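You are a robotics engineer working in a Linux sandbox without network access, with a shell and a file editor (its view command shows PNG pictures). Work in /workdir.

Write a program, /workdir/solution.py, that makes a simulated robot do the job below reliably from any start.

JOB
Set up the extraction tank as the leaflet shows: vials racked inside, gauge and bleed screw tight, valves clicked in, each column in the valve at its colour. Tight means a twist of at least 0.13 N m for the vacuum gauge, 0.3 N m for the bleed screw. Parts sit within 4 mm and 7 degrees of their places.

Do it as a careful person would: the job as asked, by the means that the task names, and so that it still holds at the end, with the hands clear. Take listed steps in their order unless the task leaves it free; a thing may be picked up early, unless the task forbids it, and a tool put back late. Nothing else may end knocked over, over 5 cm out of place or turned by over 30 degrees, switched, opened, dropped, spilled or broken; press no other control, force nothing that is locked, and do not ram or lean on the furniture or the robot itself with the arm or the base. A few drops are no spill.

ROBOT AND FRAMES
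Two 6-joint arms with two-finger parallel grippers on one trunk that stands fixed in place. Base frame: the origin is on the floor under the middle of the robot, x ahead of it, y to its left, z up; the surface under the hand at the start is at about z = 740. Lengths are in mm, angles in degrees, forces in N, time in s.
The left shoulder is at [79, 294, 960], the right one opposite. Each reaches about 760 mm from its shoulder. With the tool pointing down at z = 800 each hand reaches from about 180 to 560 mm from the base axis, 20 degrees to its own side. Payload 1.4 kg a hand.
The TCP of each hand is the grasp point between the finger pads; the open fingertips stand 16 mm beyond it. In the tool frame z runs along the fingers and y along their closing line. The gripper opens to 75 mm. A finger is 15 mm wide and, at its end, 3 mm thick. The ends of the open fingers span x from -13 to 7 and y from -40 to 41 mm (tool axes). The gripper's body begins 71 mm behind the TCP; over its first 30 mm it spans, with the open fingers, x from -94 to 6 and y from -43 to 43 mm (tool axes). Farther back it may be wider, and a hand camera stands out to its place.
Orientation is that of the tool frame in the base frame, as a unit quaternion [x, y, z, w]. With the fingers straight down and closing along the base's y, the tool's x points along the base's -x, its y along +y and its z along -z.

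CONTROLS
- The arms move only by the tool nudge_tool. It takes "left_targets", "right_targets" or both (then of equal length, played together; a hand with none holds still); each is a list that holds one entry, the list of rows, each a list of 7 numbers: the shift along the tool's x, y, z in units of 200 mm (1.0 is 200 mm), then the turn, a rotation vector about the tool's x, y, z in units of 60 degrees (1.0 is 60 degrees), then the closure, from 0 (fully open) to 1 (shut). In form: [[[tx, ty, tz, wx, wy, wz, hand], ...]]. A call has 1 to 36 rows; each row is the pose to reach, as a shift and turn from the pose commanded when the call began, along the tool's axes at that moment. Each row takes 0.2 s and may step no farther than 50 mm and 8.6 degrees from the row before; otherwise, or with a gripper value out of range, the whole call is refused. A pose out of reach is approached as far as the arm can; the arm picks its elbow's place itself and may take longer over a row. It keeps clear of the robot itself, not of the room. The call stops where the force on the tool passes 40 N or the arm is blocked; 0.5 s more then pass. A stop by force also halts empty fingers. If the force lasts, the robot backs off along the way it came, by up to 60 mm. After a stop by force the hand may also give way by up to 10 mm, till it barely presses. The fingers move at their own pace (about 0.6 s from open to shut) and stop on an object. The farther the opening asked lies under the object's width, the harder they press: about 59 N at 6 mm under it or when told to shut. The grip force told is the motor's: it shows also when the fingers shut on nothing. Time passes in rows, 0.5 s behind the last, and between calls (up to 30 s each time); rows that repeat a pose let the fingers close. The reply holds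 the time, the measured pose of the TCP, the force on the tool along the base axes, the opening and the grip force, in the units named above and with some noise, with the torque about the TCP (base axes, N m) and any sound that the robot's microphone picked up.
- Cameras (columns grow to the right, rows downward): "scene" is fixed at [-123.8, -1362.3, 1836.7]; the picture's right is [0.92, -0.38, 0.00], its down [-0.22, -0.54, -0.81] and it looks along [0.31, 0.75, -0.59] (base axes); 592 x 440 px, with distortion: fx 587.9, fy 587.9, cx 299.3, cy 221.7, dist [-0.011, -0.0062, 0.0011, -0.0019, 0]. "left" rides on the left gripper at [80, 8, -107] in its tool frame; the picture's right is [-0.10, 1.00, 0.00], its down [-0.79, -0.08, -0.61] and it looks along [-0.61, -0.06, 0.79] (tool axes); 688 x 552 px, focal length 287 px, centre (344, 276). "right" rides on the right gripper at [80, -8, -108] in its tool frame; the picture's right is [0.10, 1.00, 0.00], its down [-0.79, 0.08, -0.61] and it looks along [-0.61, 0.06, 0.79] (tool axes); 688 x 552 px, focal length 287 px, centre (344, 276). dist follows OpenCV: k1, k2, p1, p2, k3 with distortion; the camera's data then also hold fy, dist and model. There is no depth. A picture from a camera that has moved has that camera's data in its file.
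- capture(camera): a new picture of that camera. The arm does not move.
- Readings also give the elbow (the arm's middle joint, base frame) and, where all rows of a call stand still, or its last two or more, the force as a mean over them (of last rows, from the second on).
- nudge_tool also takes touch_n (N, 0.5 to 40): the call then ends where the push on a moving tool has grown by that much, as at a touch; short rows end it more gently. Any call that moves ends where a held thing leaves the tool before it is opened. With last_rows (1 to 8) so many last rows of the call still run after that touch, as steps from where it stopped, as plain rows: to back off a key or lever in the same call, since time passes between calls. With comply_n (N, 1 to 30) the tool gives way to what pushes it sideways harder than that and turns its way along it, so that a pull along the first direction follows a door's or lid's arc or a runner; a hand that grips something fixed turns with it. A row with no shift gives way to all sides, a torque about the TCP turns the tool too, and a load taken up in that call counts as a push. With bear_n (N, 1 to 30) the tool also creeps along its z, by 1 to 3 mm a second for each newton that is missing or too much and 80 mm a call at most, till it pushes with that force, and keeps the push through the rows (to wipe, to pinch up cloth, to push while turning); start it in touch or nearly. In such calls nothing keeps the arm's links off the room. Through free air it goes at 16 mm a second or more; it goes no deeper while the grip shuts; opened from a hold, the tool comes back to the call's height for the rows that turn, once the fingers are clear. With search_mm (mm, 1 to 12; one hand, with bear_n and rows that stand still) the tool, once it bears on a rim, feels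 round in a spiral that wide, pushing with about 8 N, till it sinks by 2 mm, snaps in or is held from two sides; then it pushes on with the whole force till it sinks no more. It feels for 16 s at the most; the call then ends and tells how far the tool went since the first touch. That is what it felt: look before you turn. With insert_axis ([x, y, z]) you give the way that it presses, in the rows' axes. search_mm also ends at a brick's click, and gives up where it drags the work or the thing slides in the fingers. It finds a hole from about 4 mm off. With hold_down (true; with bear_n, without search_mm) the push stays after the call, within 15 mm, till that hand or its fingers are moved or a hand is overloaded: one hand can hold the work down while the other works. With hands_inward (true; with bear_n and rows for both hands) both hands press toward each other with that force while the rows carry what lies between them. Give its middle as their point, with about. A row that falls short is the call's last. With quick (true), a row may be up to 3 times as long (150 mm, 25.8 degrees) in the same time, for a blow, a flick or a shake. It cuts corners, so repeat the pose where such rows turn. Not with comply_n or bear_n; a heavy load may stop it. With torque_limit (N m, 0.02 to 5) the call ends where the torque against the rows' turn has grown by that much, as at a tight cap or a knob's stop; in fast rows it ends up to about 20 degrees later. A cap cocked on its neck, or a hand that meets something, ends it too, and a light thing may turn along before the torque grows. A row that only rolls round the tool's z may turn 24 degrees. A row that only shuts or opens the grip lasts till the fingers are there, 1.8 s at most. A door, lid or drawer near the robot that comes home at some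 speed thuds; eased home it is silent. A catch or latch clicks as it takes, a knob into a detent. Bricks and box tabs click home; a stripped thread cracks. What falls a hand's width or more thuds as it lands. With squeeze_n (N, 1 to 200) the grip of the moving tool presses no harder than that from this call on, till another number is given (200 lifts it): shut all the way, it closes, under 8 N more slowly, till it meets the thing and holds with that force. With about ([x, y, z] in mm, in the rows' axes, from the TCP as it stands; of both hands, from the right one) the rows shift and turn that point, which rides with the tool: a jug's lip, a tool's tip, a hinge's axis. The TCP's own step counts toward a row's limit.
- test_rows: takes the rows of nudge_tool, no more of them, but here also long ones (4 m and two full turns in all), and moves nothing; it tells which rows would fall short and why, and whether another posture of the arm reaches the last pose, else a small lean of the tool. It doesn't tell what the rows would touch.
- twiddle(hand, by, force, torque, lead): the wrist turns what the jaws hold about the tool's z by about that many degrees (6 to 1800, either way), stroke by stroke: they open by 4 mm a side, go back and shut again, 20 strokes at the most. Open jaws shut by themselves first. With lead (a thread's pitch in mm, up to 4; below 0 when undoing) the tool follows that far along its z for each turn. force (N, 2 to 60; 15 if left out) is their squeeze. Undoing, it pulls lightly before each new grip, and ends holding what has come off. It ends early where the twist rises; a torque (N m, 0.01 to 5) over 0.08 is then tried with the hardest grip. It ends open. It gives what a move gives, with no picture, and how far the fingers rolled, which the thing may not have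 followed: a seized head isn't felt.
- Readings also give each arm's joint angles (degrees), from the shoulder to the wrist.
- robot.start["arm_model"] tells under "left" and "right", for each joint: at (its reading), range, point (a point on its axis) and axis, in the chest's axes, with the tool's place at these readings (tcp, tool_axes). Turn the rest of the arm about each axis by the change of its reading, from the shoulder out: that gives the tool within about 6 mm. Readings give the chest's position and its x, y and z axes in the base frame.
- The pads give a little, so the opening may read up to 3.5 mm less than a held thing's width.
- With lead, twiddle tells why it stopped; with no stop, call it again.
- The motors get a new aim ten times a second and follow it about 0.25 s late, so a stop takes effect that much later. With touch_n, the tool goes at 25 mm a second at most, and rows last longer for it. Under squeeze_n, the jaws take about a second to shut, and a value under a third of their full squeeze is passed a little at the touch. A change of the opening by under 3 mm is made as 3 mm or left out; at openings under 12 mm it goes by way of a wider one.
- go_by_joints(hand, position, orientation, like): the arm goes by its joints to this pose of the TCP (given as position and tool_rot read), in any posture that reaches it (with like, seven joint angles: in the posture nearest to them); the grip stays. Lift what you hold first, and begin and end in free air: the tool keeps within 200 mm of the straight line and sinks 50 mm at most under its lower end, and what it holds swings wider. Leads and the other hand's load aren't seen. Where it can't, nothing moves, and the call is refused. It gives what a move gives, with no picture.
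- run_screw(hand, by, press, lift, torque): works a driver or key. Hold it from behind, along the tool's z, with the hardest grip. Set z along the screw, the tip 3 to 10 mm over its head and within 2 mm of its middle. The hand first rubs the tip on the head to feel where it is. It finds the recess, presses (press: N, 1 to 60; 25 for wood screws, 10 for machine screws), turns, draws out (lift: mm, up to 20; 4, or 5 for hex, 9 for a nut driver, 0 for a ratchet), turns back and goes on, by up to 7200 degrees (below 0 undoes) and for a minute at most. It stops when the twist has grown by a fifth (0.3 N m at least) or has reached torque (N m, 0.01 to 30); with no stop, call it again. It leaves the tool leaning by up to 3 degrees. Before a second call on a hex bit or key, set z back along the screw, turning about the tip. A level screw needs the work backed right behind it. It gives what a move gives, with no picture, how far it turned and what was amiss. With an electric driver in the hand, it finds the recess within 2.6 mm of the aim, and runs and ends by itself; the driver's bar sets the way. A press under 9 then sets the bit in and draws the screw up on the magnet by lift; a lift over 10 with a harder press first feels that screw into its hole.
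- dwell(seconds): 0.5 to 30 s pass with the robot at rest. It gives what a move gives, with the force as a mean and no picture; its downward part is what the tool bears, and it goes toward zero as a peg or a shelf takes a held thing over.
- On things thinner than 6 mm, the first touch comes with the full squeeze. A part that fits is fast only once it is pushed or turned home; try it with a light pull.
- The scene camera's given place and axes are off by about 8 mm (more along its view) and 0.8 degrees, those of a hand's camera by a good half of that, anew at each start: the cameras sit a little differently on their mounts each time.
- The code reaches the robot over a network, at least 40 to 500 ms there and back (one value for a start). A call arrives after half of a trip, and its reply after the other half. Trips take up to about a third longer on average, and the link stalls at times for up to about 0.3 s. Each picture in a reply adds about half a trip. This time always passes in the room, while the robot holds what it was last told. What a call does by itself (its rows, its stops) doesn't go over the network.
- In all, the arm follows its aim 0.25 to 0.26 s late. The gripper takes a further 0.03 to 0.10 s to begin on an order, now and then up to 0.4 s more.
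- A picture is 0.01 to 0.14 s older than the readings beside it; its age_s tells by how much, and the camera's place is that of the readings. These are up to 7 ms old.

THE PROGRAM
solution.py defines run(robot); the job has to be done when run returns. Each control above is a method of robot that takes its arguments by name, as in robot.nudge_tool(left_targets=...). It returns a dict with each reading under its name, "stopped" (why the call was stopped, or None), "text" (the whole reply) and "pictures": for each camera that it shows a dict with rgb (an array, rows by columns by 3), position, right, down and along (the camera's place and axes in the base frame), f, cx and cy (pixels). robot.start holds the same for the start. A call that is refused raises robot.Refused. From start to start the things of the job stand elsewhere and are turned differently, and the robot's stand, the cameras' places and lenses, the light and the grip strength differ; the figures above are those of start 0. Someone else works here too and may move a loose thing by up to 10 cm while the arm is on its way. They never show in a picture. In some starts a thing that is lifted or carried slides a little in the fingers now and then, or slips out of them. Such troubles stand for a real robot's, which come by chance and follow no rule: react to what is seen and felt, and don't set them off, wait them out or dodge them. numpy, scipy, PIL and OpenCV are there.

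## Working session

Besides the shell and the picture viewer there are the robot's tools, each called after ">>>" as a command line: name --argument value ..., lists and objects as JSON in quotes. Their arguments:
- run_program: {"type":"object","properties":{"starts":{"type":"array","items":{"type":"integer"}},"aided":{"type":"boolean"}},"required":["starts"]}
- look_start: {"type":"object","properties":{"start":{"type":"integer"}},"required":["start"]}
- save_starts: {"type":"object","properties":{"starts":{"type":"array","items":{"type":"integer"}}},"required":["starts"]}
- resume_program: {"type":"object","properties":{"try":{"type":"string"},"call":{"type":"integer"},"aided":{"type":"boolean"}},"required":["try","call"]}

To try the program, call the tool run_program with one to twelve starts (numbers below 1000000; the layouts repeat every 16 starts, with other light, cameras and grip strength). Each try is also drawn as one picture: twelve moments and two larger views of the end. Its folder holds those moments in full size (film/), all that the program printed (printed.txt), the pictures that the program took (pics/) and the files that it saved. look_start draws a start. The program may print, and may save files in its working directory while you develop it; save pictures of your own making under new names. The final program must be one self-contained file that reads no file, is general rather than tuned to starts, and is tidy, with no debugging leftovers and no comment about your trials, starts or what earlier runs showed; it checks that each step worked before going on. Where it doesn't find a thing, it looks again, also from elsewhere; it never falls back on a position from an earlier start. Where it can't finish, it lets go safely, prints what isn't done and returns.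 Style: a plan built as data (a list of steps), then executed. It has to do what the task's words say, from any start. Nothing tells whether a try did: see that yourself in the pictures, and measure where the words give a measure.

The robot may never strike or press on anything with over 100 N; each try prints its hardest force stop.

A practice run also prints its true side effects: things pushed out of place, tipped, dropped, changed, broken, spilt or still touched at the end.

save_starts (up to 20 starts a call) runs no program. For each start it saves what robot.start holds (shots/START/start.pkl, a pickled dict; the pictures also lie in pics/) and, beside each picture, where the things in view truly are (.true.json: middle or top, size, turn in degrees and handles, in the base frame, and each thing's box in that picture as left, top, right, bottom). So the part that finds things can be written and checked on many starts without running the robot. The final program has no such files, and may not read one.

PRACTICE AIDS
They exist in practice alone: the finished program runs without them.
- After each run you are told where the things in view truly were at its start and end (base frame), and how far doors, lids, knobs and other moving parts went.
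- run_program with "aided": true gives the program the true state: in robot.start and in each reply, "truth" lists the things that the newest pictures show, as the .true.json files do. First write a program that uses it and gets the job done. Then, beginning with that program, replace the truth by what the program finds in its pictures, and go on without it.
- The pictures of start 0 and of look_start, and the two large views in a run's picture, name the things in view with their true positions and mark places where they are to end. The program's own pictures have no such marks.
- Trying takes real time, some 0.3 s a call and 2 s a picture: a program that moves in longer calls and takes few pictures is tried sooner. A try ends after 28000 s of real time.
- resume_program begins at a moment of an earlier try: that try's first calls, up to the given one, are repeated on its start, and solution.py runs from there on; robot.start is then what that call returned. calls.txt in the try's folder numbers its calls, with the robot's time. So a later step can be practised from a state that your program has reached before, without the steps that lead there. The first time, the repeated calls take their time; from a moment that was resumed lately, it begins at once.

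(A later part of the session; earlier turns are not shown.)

```bash
cd /workdir; cat src/f_eyes.py src/g_grips.py
```

```text
# ---------------------------------------------------------------- looking

PARTS = {"lid": 1, "rack": 1, "tank": 1, "strip": 2, "tray": 1, "vial": 5, "gauge": 1, "screw": 1, "valve": 5,
         **dict.fromkeys(COLOURS, 1)}
SIGHT = np.array([-0.34, 0.0, 0.94])              # a line of sight that passes under the fingers, in the tool frame

# Looks for the left hand, mirrored for the right: where to (the later ones from the lid), yaw, pitch and height of the hand.
FIRST_LOOKS = [((450, 50), -22, 8, 230), ((350, 60), -55, 0, 230), ((520, 40), -20, 25, 230), ((430, -60), -45, 10, 230),
               ((430, 200), 0, 10, 230)]
ROUND_LOOKS = [((-60, 265), 0, 10, 165), ((105, 255), -15, 20, 160), ((20, 160), -60, 20, 165), ((-60, 290), 35, 15, 170),
               ((20, 70), -5, 30, 180)]
EXTRA_LOOKS = [((150, 170), -10, 30, 160), ((-150, 170), -70, 5, 160), ((0, 230), -100, 10, 160), ((60, 340), 20, 25, 180),
               ((-110, 330), 70, 10, 170), ((-130, 0), -30, 5, 160), ((130, 0), -35, 35, 170)]


class Eyes:
    """Takes pictures and keeps the belief in step with them."""

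    def __init__(self, body, belief, arms):
        self.body, self.belief, self.arms = body, belief, arms
        self.parts = {kind: [belief.add(kind) for _ in range(count)] for kind, count in PARTS.items()}

    def snap(self, hand):
        picture = self.body.robot.capture(camera=hand.name)["pictures"][hand.name]
        return View(self.belief, hand, picture, self.body.readings())

    def vantage(self, hand, target, yaw, pitch, height):
        """A posture from which a point is well in view, as near to the asked one as the arm gets."""
        R = tool((0, 0, 0), yaw, pitch)[:3, :3]
        place, sight = target - R @ hand.camera.local[:3, 3], R @ SIGHT
        place += sight * (BENCH + height - place[2]) / sight[2]
        easy = hand.chain.points[0] + 300 * unit((target - hand.chain.points[0]) * [1, 1, 0])
        easy = np.array([max(easy[0], 300), easy[1], 950])
        room = Room(self.belief, hand)
        for share in np.linspace(0, 1, 25):
            q = hand.solve(frame(place + share * (easy - place), R))
            if q is not None and hand.leeway(q) > 3 and room.passage(q, FULL_OPENING) > 15:
                return q
        return None

    def views_of(self, hand, looks, origin=(0, 0, 0)):
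        """Pictures from a list of looks that is given for the left hand."""
        for (x, y), yaw, pitch, height in looks:
            self.arms.park(self.belief.other(hand))
            q = self.vantage(hand, np.array([origin[0] + x, origin[1] + hand.side * y, max(origin[2], BENCH + 10)]), hand.side * yaw, pitch, height)
            if q is not None:
                self.arms.travel(hand, q, None if hand.held else FULL_OPENING)
                yield self.snap(hand)

    def absorb(self, view, doubt=None, moving=True):
        """Fits all known things that a picture shows; gives the share of each one's edges that is there."""
        belief, camera, shares = self.belief, view.hand.camera, {}
        belief.advance(view.readings)
        for thing in sorted(belief.known(), key=lambda thing: -thing.shape.radius):
            big = thing.shape.radius > 60
            if norm(apply(thing.pose(), thing.shape.centre) - camera.pose()[:3, 3]) > (600 if big else 420):
                continue
            wide = belief.doubt(thing, camera) + spread(1.5, 0.4 if big else 2) if doubt is None else doubt
            fit = Fit(view, thing, thing.pose(), wide, belief.scene(thing))
            if thing is view.hand.held and (fit.support < 0.65 or belief.surprise(fit) > 20):
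                belief.loosen(thing, grip_doubt(5, 12), view.hand.pose()[:3, 3])
                fit = max(fit, Fit(view, thing, thing.pose(), wide + belief.doubt(thing, camera), belief.scene(thing)),
                          key=lambda fit: fit.support)
            if fit.amount > (25 if big else 8):
                shares[thing] = fit.support
                if fit.support > 0.55:
                    jolted = belief.surprise(fit) > 30
                    if moving and thing.parent is None:
                        belief.loosen(thing, resting_doubt(thing, 2 if jolted else 0.1, 0.3), thing.middle())
                    elif moving and jolted and fit.support > 0.65:
                        belief.loosen(thing, seated_doubt(thing, 1.5), thing.middle())
                    if belief.surprise(fit) < 40:
                        belief.update(fit)
        return shares

    def look(self, hand):
        if hand.held:
            self.belief.loosen(hand.held, grip_doubt(0.6, 1.2), hand.pose()[:3, 3])
        return self.absorb(self.snap(hand))

    def circle(self, hand, place):
        """Pictures of a place from three sides, each with the shares of the things that it shows."""
        bearing = hand.side * heading(place - hand.chain.points[0])
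        looks = [((0, 0), bearing + yaw, pitch, place[2] - BENCH + 140) for yaw, pitch in ((0, 10), (-55, 15), (55, 15))]
        return [(view, self.absorb(view)) for view in self.views_of(hand, looks, place)]

    def shows(self, thing, sights):
        """Whether some pictures bear out where a thing is believed to be."""
        shares = sorted(shares[thing] for _, shares in sights if thing in shares)
        return bool(shares) and np.mean(shares[-2:]) > 0.55

    def relocate(self, thing, hand):
        """Looks for a thing that doesn't seem to be where it was: first close by, then all over the bench."""
        belief, last = self.belief, thing.middle()
        sights = self.circle(hand, last)
        views = [view for view, _ in sights]
        if not thing.lost and not self.shows(thing, sights) and thing.parent is not None:
            if self.shows(thing.root(), sights) or self.shows(thing.parent, sights):
                belief.loosen(thing, seated_doubt(thing, 4), last)
            else:
                self.relocate(thing.root(), hand)
                views = [view for view, _ in self.circle(hand, thing.middle())]
            sights = [(view, self.absorb(view)) for view in views]
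        if thing.lost or not self.shows(thing, sights):
            thing.local, thing.parent, thing.lost = thing.pose(), None, True
            if self.find([thing], views, around([last[:2]] * 2, 130)):
                self.comb(thing, hand)
            else:
                self.settle(views)
        self.arms.sync()

    def comb(self, thing, hand):
        """Looks for a lost thing all over the bench."""
        belief, views = self.belief, []
        origin = self.parts["tank"][0].middle() * [0, 1, 0] + [belief.area[:, 0].mean(), 0, 0]
        for looks, seer in product((ROUND_LOOKS, EXTRA_LOOKS), (hand, belief.other(hand))):
            for view in self.views_of(seer, looks, origin):
                self.absorb(view)
                views = views[-9:] + [view]
            if not self.find([thing], views, around(belief.area, 100)):
                return self.settle(views)
        self.arms.sync()
        raise Trouble("the %s is nowhere to be seen" % thing.name)

    def settle(self, views):
        """Refines what has just been found in some pictures."""
        for view in views:
            self.absorb(view, moving=False)
        self.arms.sync()
        low, high = self.extent()
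        self.belief.area = np.array([np.minimum(self.belief.area[0], low), np.maximum(self.belief.area[1], high)])

    def find(self, things, views, zone):
        """Looks in some pictures for things that are lost; gives those that stay so."""
        for spare, least in ((2, 0.62), (22, 0.5)):
            kinds = [thing.kind for thing in things]
            for seen in Search(self.belief, views).find({kind: kinds.count(kind) for kind in kinds}, zone, spare, least) if kinds else ():
                thing = min((thing for thing in things if thing.kind == seen.kind),
                            key=lambda thing: 0 if thing.local is None else norm(thing.middle() - seen.middle()))
                self.belief.put(thing, seen.local, resting_doubt(seen, 4))
                thing.sunk_to = seen.sunk_to
                things = [thing for thing in things if thing.lost]
        return things

    def register(self, hand):
        """Finds the lid with one hand's camera, and from it the gross errors of that arm."""
        belief, lid = self.belief, self.parts["lid"][0]
        for view in self.views_of(hand, FIRST_LOOKS):
            self.fit_fingers(view)
            known, lid.lost = not lid.lost, True
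            found = Search(belief, [view]).candidates("lid", 2, within_reach)
            lid.lost = not known
            belief.advance(view.readings)
            for score, T, _ in found[:1]:
                along = np.r_[unit(T[:3, 3] - view.eye()[:3, 3]), 0, 0, 0]
                fit = Fit(view, lid, T, spread(3, 3.5) + 15 ** 2 * np.outer(along, along), belief.scene(lid))
                if score > 0.26 and fit.support > 0.55:
                    if not known:
                        belief.put(lid, T, spread([30, 30, 0.3], [0.15, 0.15, 10]))
                    belief.update(fit)
                    return view
        raise Trouble("the lid is nowhere to be seen")

    def fit_fingers(self, view):
        hand = view.hand
        self.belief.advance(view.readings)
        fit = FingerFit(view, hand, hand.pose(), self.belief.doubt(hand, hand.camera), [])
        if fit.support > 0.7:
            self.belief.update(fit)

    def replay(self, views):
        """Estimates everything anew from the same pictures, now that more is known to be in them."""
        belief = self.belief
        belief.forget_arms()
        for thing in belief.known():
            belief.put(thing, thing.local, resting_doubt(thing, 8))
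        for hand in belief.hands.values():
            for view in [view for view in views if view.hand is hand][:2]:
                self.fit_fingers(view)
        for view in views:
            self.absorb(view, spread(2.5, 1), moving=False)

    def survey(self):
        """Finds all parts, and the errors of the arms."""
        belief, lid, views = self.belief, self.parts["lid"][0], []
        hands = sorted(belief.hands.values(), key=lambda hand: hand.side)
        for looks in (ROUND_LOOKS, EXTRA_LOOKS):
            for hand in hands:
                if looks is ROUND_LOOKS:
                    views.append(self.register(hand))
                for view in self.views_of(hand, looks, lid.middle()):
                    views.append(view)
                    self.absorb(view, moving=False)
            for big in (True, False):
                zone = around(self.extent(), [150, 230]) if looks is ROUND_LOOKS and not big else within_reach
                self.find([thing for thing in belief.things if thing.lost and (thing.shape.radius > 60) == big], views, zone)
                self.replay(views)
            if not any(thing.lost for thing in belief.things):
                break
        belief.area = self.extent()
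        self.arms.sync()

    def extent(self):
        corners = np.vstack([apply(thing.pose(), thing.shape.extremes)[:, :2] for thing in self.belief.known()])
        return np.array([corners.min(0), corners.max(0)])


def grip_doubt(mm, degrees):
    """A held thing slides between the pads and turns about their closing line."""
    return spread([mm, 0.05 * mm, mm], [0.12 * degrees, degrees, 0.12 * degrees])


def seated_doubt(thing, mm):
    return spread(mm, 70 * mm / (thing.shape.radius + 15))


def around(box, margin):
    """A zone to search in."""
    return lambda places: within_reach(places) & ((places > box[0] - margin) & (places < box[1] + margin)).all(1)

# ---------------------------------------------------------------- choosing grips

Grip = namedtuple("Grip", "frame width cost")     # the tool's frame within the thing's
Stance = namedtuple("Stance", "cost frame opening")
# A place within a host (None: the bench). It is entered from depth mm above; a thing less than slack mm over it is in.
# pushes are the forces to bring it home with, one after the other.
Seat = namedtuple("Seat", "host frame depth slack pushes", defaults=(4.0, (5,)))

TIPS, PADS = (1, 0, 11.5), (-1, 0, 7)             # points between the fingers that a thing's axis may pass through
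ROUND_GRIPS = {"vial": [59, 45], "valve": [25.5], "gauge": [25], "screw": [20.5], **dict.fromkeys(COLOURS, [60, 45, 32])}
LONG_GRIPS = {"rack": (48, 28.0, PADS), "lid": (20.5, 30.2, TIPS)}


@lru_cache(maxsize=None)
def grips(kind):
    """The ways to hold a kind of thing."""
    shape, found = SHAPES[kind], []
    if kind in LONG_GRIPS:
        height, width, pinch = LONG_GRIPS[kind]
        return [Grip(tool([x, 0, height], yaw, pitch) @ frame(np.negative(pinch)), width, abs(x) / 12 + abs(pitch) / 25)
                for x in (-34, -17, 0, 17, 34) for yaw in (0, 180) for pitch in (-15, 0, 12, 24)]
    for rank, height in enumerate(ROUND_GRIPS[kind]):
        width = 2 * max(radius for _, _, radius, low, high in shape.rods if low <= height <= high)
        for pitch in (-135, -120, -105, -90, -75, -60, -45, -30, -15, 0, 15, 30, 45, 55, 65, 75, 82, 90, 105, 120, 135):
            for pinch in (PADS, TIPS):
                T = tool([0, 0, height], 0, pitch) @ frame(np.negative(pinch))
                snag = -gripper(round(width), 1).distance(apply(inverse(T), shape.cloud)).min()
                if snag < 2.6:
                    found.append(Grip(T, width, abs(pitch - 15) / 40 + (pinch is TIPS) + 0.3 * rank + 2.5 * (snag > 1)))
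    if kind == "valve":                           # end to end, for one that lies where no finger fits beside it
        lying = frame(shape.centre, turn([0, -np.pi / 2, 0]))
        found += [Grip(lying @ tool([0, 0, 0], yaw, pitch) @ frame(np.negative(TIPS)), 2 * shape.half[2], 3 + abs(pitch) / 40)
                  for yaw in (-90, 90) for pitch in (-30, -15, 0, 15, 30, 45)]
    return found


def alike(thing, T):
    """Frames in which a thing would look the same as in a given one."""
    if thing.kind in LONG_GRIPS:
        return [T]
    axis, height = T[:3, 2], ROUND_GRIPS[thing.kind][0]
    if abs(axis[2]) > 0.985:
        R = np.diag([1.0, np.sign(axis[2]), np.sign(axis[2])])
        return [frame(T[:3, 3] + height * (axis - R[:, 2]), spin(angle) @ R) for angle in range(0, 360, 15)]
    level = unit(cross(UP, axis))
    R = np.c_[cross(level, axis), level, axis]
    return [frame(T[:3, 3], R @ spin(angle)) for angle in (0, 180, 15, -15, 165, 195)]


# Ways to straddle a thing: cost, room at each finger, a shift across and along it, a turn and a lean.
STRADDLES = [(0, 7, 0, 0, 0, 0), (1.2, 4.5, 0, 0, 0, 0), (2.2, 2.5, 0, 0, 0, 0)]
SKEW_STRADDLES = sorted(STRADDLES + [(2.4 + 0.5 * abs(across) + 0.2 * abs(along) + 0.05 * abs(degrees), 4, across, along, degrees, 0)
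                                     for across in (0, -2, 2, -4.5, 4.5, -7, 7) for along in (0, -4, 4) for degrees in (0, -20, 20)])
LEANING_STRADDLES = STRADDLES + [(2.4 + 0.3 * abs(lean), 6, 0, 0, 0, lean) for lean in (-7, 7, -12, 12, -17, 17)]


class Stances:
    """Rates how a hand can come straight down onto a thing that has one of some frames."""

    def __init__(self, room, thing, frames, rise, skew=False, tight=0.0):
        self.room, self.hand, self.frames, self.rise = room, room.hand, frames, rise
        self.tight = tight                        # the least clearance that will do
        self.widest = 2 * thing.shape.rods[:, 2].max() if thing.kind in ROUND_GRIPS else 0
        self.straddles = STRADDLES
        if skew and (thing.kind in LONG_GRIPS or abs(frames[0][2, 2]) < 0.3):
            self.straddles = LEANING_STRADDLES if thing.kind in LONG_GRIPS else SKEW_STRADDLES
        self.reached, self.rated = {}, {}

    def reachable(self, grip, near=None):
        """The tool frames in reach for a grip, each with what its posture costs."""
        if id(grip) not in self.reached:
            options = []
            for T in (T @ grip.frame for T in self.frames):
                low = self.hand.solve(T, False) if T[2, 2] < 0.1 else None
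                high = None if low is None else self.hand.solve(shifted(T, self.rise * UP), False)
                leeway = 0 if high is None else min(self.hand.leeway(low), self.hand.leeway(high))
                if leeway > 1:
                    cost = max(0, 14 - leeway) / 5 + 6 * abs(T[2, 1]) + 0.25 * abs(low[5]) + 0.6 * abs(low[4] - np.pi / 2)
                    options.append((cost + (0 if near is None else 2 * np.abs(high - near).max()), T))
            self.reached[id(grip)] = sorted(options, key=lambda option: option[0])
        return self.reached[id(grip)]

    def bound(self, grip):
        return self.reachable(grip)[0][0] if self.reachable(grip) else np.inf

    def best(self, grip, near=None):
        if id(grip) not in self.rated:
            best = Stance(np.inf, None, None)
            for (cost, T), (extra, slack, across, along, degrees, lean) in product(self.reachable(grip, near), self.straddles):
                if cost + extra < best.cost:
                    opening, least = max(grip.width, self.widest - 1) + 2 * slack, 5.0
                    ahead = cross(UP, T[:3, 1])
                    S = twisted(T, np.r_[across * T[:3, 1] + along * ahead, np.radians(degrees * UP + lean * ahead)], apply(T, TIPS))
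                    for z in (0, 10, 22, 36, self.rise):
                        if least > self.tight and z <= self.rise and cost + extra + 0.6 * (5 - least) < best.cost:
                            least = min(least, self.room.clearance(shifted(S, z * UP), opening))
                    if least > self.tight and cost + extra + 0.6 * (5 - least) < best.cost:
                        q = self.hand.solve(S)
                        if q is not None and self.room.elbow_room(q) > 2 * self.tight:
                            best = Stance(cost + extra + 0.6 * (5 - least), S, opening)
            self.rated[id(grip)] = best
        return self.rated[id(grip)]


def cheapest(options, limit):
    """Of some (grip, stances at one end, stances at the other, surcharge), the one that costs least, with its cost."""
    best = limit, None
    bounds = [grip.cost + start.bound(grip) + end.bound(grip) + extra for grip, start, end, extra in options]
    for k in np.argsort(bounds):
        grip, *ends, _ = options[k]
        cost = bounds[k]
        for end in ends:
            if cost < best[0]:
                cost += end.best(grip).cost - end.bound(grip)
        if cost < best[0]:
            best = cost, options[k]
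    return best


def seat_frame(seat):
    return seat.frame if seat.host is None else seat.host.pose() @ seat.frame


class Planner:
    """Chooses the hand and the grip for a transfer, and a stop on the way where one grip won't do."""

    def __init__(self, belief, thing, without=()):
        self.belief, self.thing = belief, thing
        self.rooms = [Room(belief, hand, [thing, *without], alone=True) for hand in belief.hands.values()]
        self.source = self.stances(thing.pose(), lift_of(thing), True)

    def stances(self, T, rise, skew=False):
        return [Stances(room, self.thing, alike(self.thing, T), rise, skew) for room in self.rooms]

    def at(self, seat):
        return self.stances(seat_frame(seat), seat.depth + HOVER)

    def transfer(self, start, end, limit=np.inf):
        failed = self.thing.failed
        return cheapest([(grip, a, b, 3 * failed.count((a.hand.name, id(grip)))) for a, b in zip(start, end)
                         for grip in grips(self.thing.kind)], limit)

    def stops(self, keep_off):
        """Places to put the thing down: open spots of the bench, and empty holes."""
        belief, thing = self.belief, self.thing
        others = [other for other in belief.known() if other is not thing and other.root() not in belief.hands.values()]
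        (left, low), (right, high) = belief.area
        spots = np.array([[x, y, BENCH + 7] for x in np.arange(left + 22, right - 20, 12) for y in np.arange(low + 15, high - 10, 12)])
        free = np.min([other.shape.distance(apply(inverse(other.pose()), spots)) for other in others], 0)
        reach = np.min([np.abs(np.linalg.norm(spots[:, :2] - hand.chain.points[0, :2], axis=1) - 330) for hand in belief.hands.values()], 0)
        way = np.linalg.norm(spots - thing.middle(), axis=1)
        merit = np.where((free > 26) & ~keep_off(spots[:, :2]), np.minimum(free, 70) - 0.15 * reach - 0.05 * way, -np.inf)
        poses = [(0, 0)] if thing.kind in ("gauge", "screw") else [(yaw, 90) for yaw in range(0, 360, 45)]
        seats = []
        for _ in range(8):
            if np.isfinite(merit.max()):
                spot = spots[merit.argmax()]
                merit[np.linalg.norm(spots - spot, axis=1) < 110] = -np.inf
                for pose in poses:
                    R = Rotation.from_euler("ZY", pose, degrees=True).as_matrix()
                    place = np.r_[(spot - R @ thing.shape.centre)[:2], BENCH - (thing.shape.extremes @ R[2]).min()]
                    seats.append((2.0 * (thing.kind == "vial") + norm(place - thing.middle()) / 150, Seat(None, frame(place, R), 10)))
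        for holder in (other for other in others if other.kind == HOLDER_OF.get(thing.kind)):
            floor, mouth = HOLDERS[holder.kind]
            for x in STORES:
                top = apply(holder.pose(), [[x, 0, mouth + 10]])
                if all(other.shape.distance(apply(inverse(other.pose()), top))[0] > 12 for other in others + [thing] if other is not holder):
                    seats.append((2.0, Seat(holder, frame([x, 0, floor]), mouth - floor)))
        return sorted(seats, key=lambda pair: pair[0])

    def plan(self, seat, keep_off, aside=False):
        """The hand, the grip and the seat of the next transfer; with aside, one to a stop."""
        goal = self.at(seat)
        best, choice = (np.inf, None) if aside else self.transfer(self.source, goal)
        first = seat
        if best > 14:
            best -= 4
            for extra, stop in self.stops(keep_off):
                between = self.at(stop)
                cost, leg = self.transfer(self.source, between, best - extra)
                if leg:
                    onward, second = self.transfer(between, goal, best - extra - cost)
                    onward = onward if second else 30 if aside else np.inf
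                    if extra + cost + onward < best:
                        best, choice, first = extra + cost + onward, leg, stop
        if choice is None:
            raise Trouble("no hand can bring the %s to its place" % self.thing.name)
        self.cost = best
        return choice[1].hand, choice[0], first


HOVER = 14.0                                      # how far over its seat's mouth a thing is held for a last look


def lift_of(thing):
    return max(0.0, thing.sunk_to - thing.pose()[2, 3]) + 28
```

```bash
cd /workdir; cat src/h_hands.py
```

```text
# ---------------------------------------------------------------- picking and placing

SQUEEZE = {"vial": 30, **dict.fromkeys(COLOURS, 30)}
FULL_SQUEEZE = 200


def nowhere(places):
    return np.zeros(len(places), bool)


def downward(newtons):
    return np.array([0, 0, -newtons, 0, 0, 0.0])


def offset_from(thing, seat):
    """How far a thing is beside and above its seat, and by how many degrees it leans or is turned."""
    T = inverse(seat_frame(seat)) @ thing.pose()
    degrees = gap(T, np.eye(4))[1] if thing.kind in LONG_GRIPS else np.degrees(np.arccos(np.clip(T[2, 2], -1, 1)))
    return norm(T[:2, 3]), T[2, 3], degrees


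def is_seated(thing, seat):
    if thing.lost or thing.parent is not seat.host:
        return False
    beside, above, degrees = offset_from(thing, seat)
    return seat.host is None or beside < 4 and -4.5 < above < seat.slack + 1 and degrees < 7


class Hands:
    """Takes hold of things and puts them down, looking before and after."""

    def __init__(self, body, belief, arms, eyes):
        self.body, self.belief, self.arms, self.eyes = body, belief, arms, eyes

    def hover(self, hand, T, rise, opening=None):
        """Goes over a frame, drawn in toward the shoulder as far as the reach demands."""
        inward = unit((hand.chain.points[0] - T[:3, 3]) * [1, 1, 0])
        for back in range(0, 80, 4):
            q = hand.solve(shifted(T, rise * UP + back * inward))
            if q is not None:
                return self.arms.travel(hand, q, opening)
        raise Trouble("the %s hand can't reach that far" % hand.name)

    def rise(self, hand, mm):
        """Lifts a hand straight up, as far as it gets."""
        start = hand.pose()
        path = [hand.solve(shifted(start, z * UP)) for z in np.linspace(0, mm, int(mm / 9) + 2)[1:]]
        path = [q for q in path if q is not None]
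        return not path or self.arms.follow(hand, path)

    def relax(self, hand):
        self.arms.follow(hand, [hand.q] * 2, slop=0)

    def confirm(self, hand, thing):
        """Looks whether a thing is where it is believed to be, and finds it if it isn't."""
        before = thing.middle()
        if self.eyes.look(hand).get(thing, 1) > 0.45:
            return norm(thing.middle() - before) < 7
        back = hand.q
        self.eyes.relocate(thing, hand)
        if norm(thing.middle() - before) > 4:
            return False
        self.arms.park(self.belief.other(hand))
        self.arms.travel(hand, back)
        return True

    def stance(self, hand, thing, grip, seat=None, near=None):
        """The best way to stand at a thing or at its seat; a little tighter than planned will do."""
        T, rise = (thing.pose(), lift_of(thing)) if seat is None else (seat_frame(seat), seat.depth + HOVER)
        room = Room(self.belief, hand, [thing], alone=True)
        for tight, higher in ((0, rise), (-2.5, rise - 8)):
            stance = Stances(room, thing, alike(thing, T), higher, seat is None, tight).best(grip, near)
            if stance.frame is not None:
                return stance
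        raise Trouble("there is no room for the hand at the %s" % thing.name)

    def straddle(self, hand, thing, grip):
        """Brings the open fingers round a thing; gives their stance, or None if it has been moved."""
        self.arms.park(self.belief.other(hand))
        stance = self.stance(hand, thing, grip)
        over = apply(thing.pose(), thing.shape.extremes)[:, 2].max() + 14 - stance.frame[2, 3] + 16
        self.hover(hand, stance.frame, over + 16, stance.opening)
        if not self.confirm(hand, thing):
            return None
        stance = self.stance(hand, thing, grip, near=hand.q)
        if gap(hand.pose(), stance.frame)[1] > 20:
            self.hover(hand, stance.frame, over + 16)
        hand.drive.closure = 1 - stance.opening / FULL_OPENING
        above, side = shifted(stance.frame, (over - 6) * UP), stance.frame[:3, 1]
        slack = (stance.opening - grip.width) / 2
        for attempt in range(4):
            self.arms.follow(hand, self.arms.straight(hand, above))
            if abs((hand.pose() - above)[:3, 3] @ side) < 0.3 * slack + 0.3 * attempt and gap(hand.pose(), above)[0] < 6:
                break
            self.rise(hand, 14)
        for attempt in range(5):
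            self.arms.follow(hand, self.arms.straight(hand, stance.frame, 8), slop=6)
            error = (hand.pose() - stance.frame)[:3, 3]
            if (abs(error @ side) < 0.4 * slack + 1 + 0.5 * attempt and abs(error @ cross(UP, side)) < 2.2 + 0.6 * attempt
                    and -3.5 - 0.5 * attempt < error[2] < 2 + 0.5 * attempt):
                return stance
            self.arms.follow(hand, self.arms.straight(hand, above))
        raise Trouble("the fingers don't get round the %s" % thing.name)

    def grasp(self, hand, thing, grip):
        """Takes hold of a thing; False if it has been moved."""
        stance = self.straddle(hand, thing, grip)
        if stance is None:
            return False
        self.arms.open(hand, 0, squeeze_n=SQUEEZE.get(thing.kind, FULL_SQUEEZE))
        if not grip.width - 5 < hand.opening < grip.width + 5.5:
            self.let_go(hand, stance.opening, 50)
            self.eyes.relocate(thing, hand)
            raise Trouble("the fingers have missed the %s" % thing.name)
        # The pads centre the thing and turn it square to them.
        nominal = inverse(grip.frame)
        seen = min((inverse(hand.pose()) @ T for T in alike(thing, thing.pose())), key=lambda T: gap(T, nominal)[1])
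        pinch = apply(grip.frame, PADS)
        local = twisted(nominal, np.r_[(apply(seen, pinch) - PADS) * [1, 0, 1], turn_of(seen[:3, :3] @ nominal[:3, :3].T) * [0, 1, 0]],
                        np.array(PADS, float))
        hand.source = Seat(None, thing.pose(), 8)
        self.belief.put(thing, hand.pose() @ local, grip_doubt(0.8, 2) + spread(0.2, 0.5), hand, apply(hand.pose(), PADS))
        hand.held, hand.gripped = thing, hand.opening
        return True

    def holds(self, hand):
        return hand.held is not None and hand.opening > 0.65 * hand.gripped

    def check_hold(self, hand):
        if not self.holds(hand):
            raise Trouble("the %s has slipped out" % hand.held.name)

    def pick(self, hand, thing, grip):
        lift = lift_of(thing)
        if not self.grasp(hand, thing, grip):
            return False
        thing.sunk_to = 0.0
        self.rise(hand, lift + 8)
        self.check_hold(hand)
        self.eyes.look(hand)
        return True

    def let_go(self, hand, opening, rise):
        """Eases off, opens and lifts the hand."""
        self.relax(hand)
        self.arms.open(hand, opening)
        self.rise(hand, rise)

    def release(self, hand, seat, opening):
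        thing, T = hand.held, hand.held.pose()
        if seat.host and thing.kind in ROUND_GRIPS:
            T = shifted(seat_frame(seat), max(offset_from(thing, seat)[1], 0) * UP)
        self.belief.put(thing, T, seated_doubt(thing, 1.5), seat.host)
        thing.sunk_to = seat_frame(seat)[2, 3] + seat.depth if seat.host else 0.0
        hand.held = None
        self.let_go(hand, opening, apply(T, thing.shape.extremes)[:, 2].max() + 36 - hand.pose()[2, 3])

    def carry(self, hand, seat):
        """Brings what a hand holds over a seat; gives the thing's frame to be within it, and the opening to let go with."""
        thing = hand.held
        for _ in range(3):
            stance = self.stance(hand, thing, Grip(inverse(thing.local), hand.opening, 0), seat)
            final = inverse(seat_frame(seat)) @ stance.frame @ thing.local
            rim = -np.inf if seat.host is None else apply(seat.host.root().pose(), seat.host.root().shape.extremes)[:, 2].max()
            self.hover(hand, stance.frame, max(seat.depth, rim - seat_frame(seat)[2, 3] - 3) + HOVER)
            self.check_hold(hand)
            if seat.host is None or self.confirm(hand, seat.host):
                return final, stance.opening
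        raise Trouble("the %s doesn't stay in its place" % seat.host.name)

    def aim_at(self, hand, seat, final, height):
        """The tool's frame at which what it holds is at a height over its seat."""
        return shifted(seat_frame(seat) @ final @ inverse(hand.held.local), height * UP)

    def height(self, hand, seat):
        return offset_from(hand.held, seat)[1]

    def astray(self, hand, seat):
        """How far the foot of a held thing is from being over its seat."""
        thing = hand.held
        feet = np.outer([-1, 1], [thing.shape.half[0] * (thing.kind in LONG_GRIPS), 0, 0])
        return np.linalg.norm(apply(inverse(seat_frame(seat)) @ thing.pose(), feet)[:, :2] - feet[:, :2], axis=1).max()

    def lower(self, hand, mm):
        """Goes straight down from where the hand is; the soft joints give way to what it meets."""
        self.arms.follow(hand, self.arms.straight(hand, shifted(hand.pose(), -mm * UP), 4), slop=0)
        self.check_hold(hand)

    def press(self, hand, seat):
        """Bears down on a held thing, ever harder, till it snaps in or is seen to stand on the rim; then eases off."""
        snaps, last = self.body.snaps, 0.0
        for newtons in seat.pushes:
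            ramp = np.r_[np.linspace(last, newtons, int((newtons - last) / 3) + 2)[1:], newtons]
            going = self.arms.follow(hand, [hand.q] * len(ramp), [downward(force) for force in ramp], slop=0)
            last = newtons if going else 0.0
            if not going or self.body.snaps > snaps or self.height(hand, seat) > seat.depth - 0.5:
                break
        ramp = np.linspace(last, 0, int(last / 6) + 2)[1:]
        self.arms.follow(hand, [hand.q] * len(ramp), [downward(force) for force in ramp], slop=0)
        self.check_hold(hand)

    def peck(self, hand, seat, final):
        """Lines a held thing up just over its seat's mouth and tries to bring it home."""
        snaps = self.body.snaps
        for attempt in range(5):
            mouth = self.aim_at(hand, seat, final, seat.depth + 4)
            high = shifted(mouth, 9 * UP)
            self.arms.follow(hand, self.arms.straight(hand, high) + self.arms.straight(hand, mouth, 4, high))
            if self.astray(hand, seat) < 0.7 + 0.2 * attempt:
                break
        self.lower(hand, self.height(hand, seat) - max(seat.depth - 12, -2))
        if seat.depth > 15 and self.height(hand, seat) < seat.depth - 5:
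            self.arms.follow(hand, self.arms.straight(hand, self.aim_at(hand, seat, final, 9), 8), slop=0)
            self.lower(hand, self.height(hand, seat) + 3)
        if self.body.snaps == snaps and (self.height(hand, seat) > 1 or max(seat.pushes) > 5):
            self.press(hand, seat)
        return self.body.snaps > snaps or -5 < self.height(hand, seat) < seat.slack

    def insert(self, hand, seat):
        """Puts what a hand holds into a seat and keeps hold of it; gives the opening to let go with."""
        final, opening = self.carry(hand, seat)
        if seat.host is None:
            self.arms.follow(hand, self.arms.straight(hand, self.aim_at(hand, seat, final, 6), 6))
            self.lower(hand, apply(hand.held.pose(), hand.held.shape.extremes)[:, 2].min() - BENCH + 3)
            return opening
        for _ in range(7):
            if self.peck(hand, seat, final):
                return opening
            self.rise(hand, seat.depth + HOVER - self.height(hand, seat))
            self.check_hold(hand)
            if not self.confirm(hand, seat.host):
                final, opening = self.carry(hand, seat)
        raise Trouble("the %s doesn't go into the %s" % (hand.held.name, seat.host.name))

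    def recover(self):
        """Brings the belief and the hands in order after a step has gone wrong."""
        for hand in self.belief.hands.values():
            if hand.held is not None:
                self.relax(hand)
            if self.holds(hand):
                self.set_down(hand)
            elif hand.held is not None:
                thing, hand.held = hand.held, None
                thing.local, thing.parent, thing.lost = thing.pose(), None, True
                self.rise(hand, 30)

    def set_down(self, hand):
        """Puts what a hand holds in the handiest free place."""
        thing, stop = hand.held, hand.source
        self.rise(hand, 30)
        self.eyes.look(hand)
        if thing.kind in ROUND_GRIPS:
            planner, grip = Planner(self.belief, thing), Grip(inverse(thing.local), hand.opening, 0)
            side, best = list(self.belief.hands.values()).index(hand), np.inf
            for extra, seat in planner.stops(nowhere):
                stances = planner.at(seat)[side]
                if extra + stances.bound(grip) < best and extra + stances.best(grip).cost < best:
                    best, stop = extra + stances.best(grip).cost, seat
        self.release(hand, stop, self.insert(hand, stop))
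        self.confirm(hand, thing)

    def find(self, thing):
        """Looks for a thing that is lost."""
        if thing.lost:
            y = 0 if thing.local is None else thing.middle()[1]
            hand = self.belief.hands["left" if y >= 0 else "right"]
            (self.eyes.comb if thing.local is None else self.eyes.relocate)(thing, hand)

    def bring(self, thing, seat, keep_off=nowhere, aside=False):
        """Brings a thing to a seat, by way of a stop if need be; with aside, only to a stop."""
        for _ in range(8):
            self.find(thing)
            hand, grip, first = Planner(self.belief, thing).plan(seat, keep_off, aside)
            try:
                if self.pick(hand, thing, grip):
                    self.release(hand, first, self.insert(hand, first))
                    if self.confirm(hand, thing) and (aside or first is seat) and is_seated(thing, first):
                        return
            except Trouble as trouble:
                print("Trying again, since %s." % trouble)
                thing.failed.append((hand.name, id(grip)))
                self.recover()
        raise Trouble("the %s couldn't be brought to its place" % thing.name)

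    # ------------------------------------------------------------ screwing

    def swing(self, hand, centre, degrees, newtons=0.0, slop=np.inf):
        """Turns a hand about the upright through a point; gives the twist in N m that holds it back at the end."""
        start = hand.swung
        angles = np.linspace(0, degrees, int(abs(degrees) / 7) + 2)
        frames = [twisted(start, np.r_[0, 0, 0, np.radians(angle) * UP], centre) for angle in angles]
        path = [hand.solve(T) for T in frames]
        if any(q is None for q in path):
            raise Trouble("the %s hand can't turn that far" % hand.name)
        hand.swung = frames[-1]
        self.arms.follow(hand, path[1:], [downward(newtons)] * len(path), slop=slop)
        rates = (path[-1] - path[-2]) / abs(np.radians(angles[1]))
        return float(SPRINGS * rates @ (path[-1] - hand.q))

    def sweep(self, hand, thing, T, opening):
        """The widest range of turns about an upright thing that a hand has from a frame, as its two ends in degrees."""
        room, ends = Room(self.belief, hand, [thing], alone=True), [0, 0]
        for k, step in enumerate((-5, 5)):
            while abs(ends[k]) < 240:
                q = hand.solve(twisted(T, np.r_[0, 0, 0, np.radians(ends[k] + step) * UP], thing.middle()))
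                if q is None or hand.leeway(q) < 5 or room.passage(q, opening) < 1:
                    break
                ends[k] += step
        return ends

    def twister(self, thing):
        """The hand and the grip for turning an upright thing; at a pitch of 15 degrees the wrist stays right over it."""
        options = []
        for stances, grip in product(Planner(self.belief, thing).source, grips(thing.kind)):
            pitch = np.degrees(np.arctan2(grip.frame[0, 2], -grip.frame[2, 2]))
            if -1 < pitch < 46 and stances.best(grip).frame is not None:
                low, high = self.sweep(stances.hand, thing, *stances.best(grip)[1:])
                if high - low > 30:
                    options.append((grip.cost + abs(pitch - 15) / 10 - (high - low) / 50, stances.hand, grip))
        if not options:
            raise Trouble("no hand can turn the %s" % thing.name)
        return min(options, key=lambda option: option[0])[1:]

    def tighten(self, thing, torque):
        """Screws a thing down stroke by stroke. The squeeze is so light that the pads slip soon after the torque is reached."""
        hand, grip = self.twister(thing)
        stance = self.straddle(hand, thing, grip)
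        if stance is None:
            raise Trouble("the %s doesn't stay in its place" % thing.name)
        low, high = self.sweep(hand, thing, stance.frame, stance.opening)
        hand.swung, centre, angle = stance.frame, thing.middle(), 0
        squeeze = 1000 * torque / grip.width
        try:
            for _ in range(16):
                self.swing(hand, centre, high - angle)
                self.arms.open(hand, 0, squeeze_n=squeeze)
                if abs(hand.opening - grip.width) > 4:
                    raise Trouble("the fingers have missed the %s" % thing.name)
                twists = []
                for part in np.diff(np.linspace(high, low, int((high - low) / 40) + 2)):
                    twists.append(self.swing(hand, centre, part, slop=0))
                angle = low
                if min(twists[-2:]) > 0.5 * torque:
                    return
                self.arms.open(hand, stance.opening)
            raise Trouble("the %s doesn't get tight" % thing.name)
        finally:
            self.let_go(hand, stance.opening, 45)

    # ------------------------------------------------------------ the bench and the tank

    def feels_bench(self, hand, x, y):
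        """Whether the shut fingers meet the bench at a place."""
        self.arms.park(self.belief.other(hand))
        room = Room(self.belief, hand)
        for yaw in (0, -45, 45, -90, 90):
            T = tool([x, y, BENCH], yaw * hand.side, 5) @ frame([0, 0, -16])
            postures = [hand.solve(shifted(T, z * UP)) for z in (20, 70)]
            if all(q is not None and room.passage(q, 0) > 6 for q in postures) and hand.solve(shifted(T, -15 * UP)) is not None:
                self.arms.travel(hand, postures[1], 0)
                self.arms.follow(hand, self.arms.straight(hand, shifted(T, 10 * UP)))
                self.arms.follow(hand, self.arms.straight(hand, shifted(T, -14 * UP), 4), slop=0)
                met = hand.pose()[2, 3] > T[2, 3] - 6
                self.rise(hand, 70)
                return met
        return False

    def wall_grip(self, hand, T, pitch):
        """The tool's frame that pinches the end wall on a hand's side, for a frame of the tank."""
        left = T[:3, 0] * np.sign(T[1, 0])
        return tool(T[:3, 3] + hand.side * 126.5 * left + 83 * UP, heading(left) - 90, pitch) @ frame([8, 0, -7])

    def draw(self, tank, goal):
        """Slides the tank over the bench with both hands."""
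        hands, pitches = list(self.belief.hands.values()), {}
        for hand in hands:
            for pitch in range(15, 70, 5):
                postures = [hand.solve(shifted(self.wall_grip(hand, T, pitch), z * UP)) for T in (tank.pose(), goal) for z in (0, 45)]
                if all(q is not None and hand.leeway(q) > 5 for q in postures):
                    pitches.setdefault(hand, pitch)
            if hand not in pitches:
                raise Trouble("the tank is out of reach")
        for hand in hands:
            self.arms.park(hand)
        for hand in hands:
            self.hover(hand, self.wall_grip(hand, tank.pose(), pitches[hand]), 45, 26)
            if not self.confirm(hand, tank):
                return
        for hand in hands:
            for z in (26, 0):
                self.arms.follow(hand, self.arms.straight(hand, shifted(self.wall_grip(hand, tank.pose(), pitches[hand]), z * UP), 8))
        for hand in hands:
            self.arms.open(hand, 0, squeeze_n=FULL_SQUEEZE)
        pull = 7.0
        for _ in range(4 * all(2 < hand.opening < 11 for hand in hands)):
            start, before = tank.pose(), [hand.pose() for hand in hands]
            if norm((goal - start)[:2, 3]) < 5:
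                break
            shares = np.linspace(0, 1, int(gap(start, goal)[0] / 5) + 3)[1:]
            paths = {hand.name: [hand.solve(blend(start, goal, s) @ inverse(start) @ T) for s in shares] for hand, T in zip(hands, before)}
            if any(q is None for path in paths.values() for q in path):
                break
            wrench = np.r_[pull * unit((goal - start)[:3, 3]), 0, 0, 0]
            self.body.follow(paths, {name: [wrench] * len(shares) for name in paths}, slop=0)
            self.arms.sync()
            (a, b), (c, d) = [apply(T, PADS) for T in before], [apply(hand.pose(), PADS) for hand in hands]
            moved = np.r_[(c + d - a - b) / 2 * [1, 1, 0], angle_about(UP, b - a, d - c) * UP]
            tank.local = twisted(tank.local, moved, (a + b) / 2)
            self.belief.loosen(tank, resting_doubt(tank, 2.5), tank.middle())
            pull += 1.5
        self.body.follow({hand.name: [hand.q] * 2 for hand in hands}, slop=0)
        for hand in hands:
            self.arms.open(hand, 26)
        for hand in hands:
            self.rise(hand, 45)
        for hand in hands:
            self.confirm(hand, tank)
```

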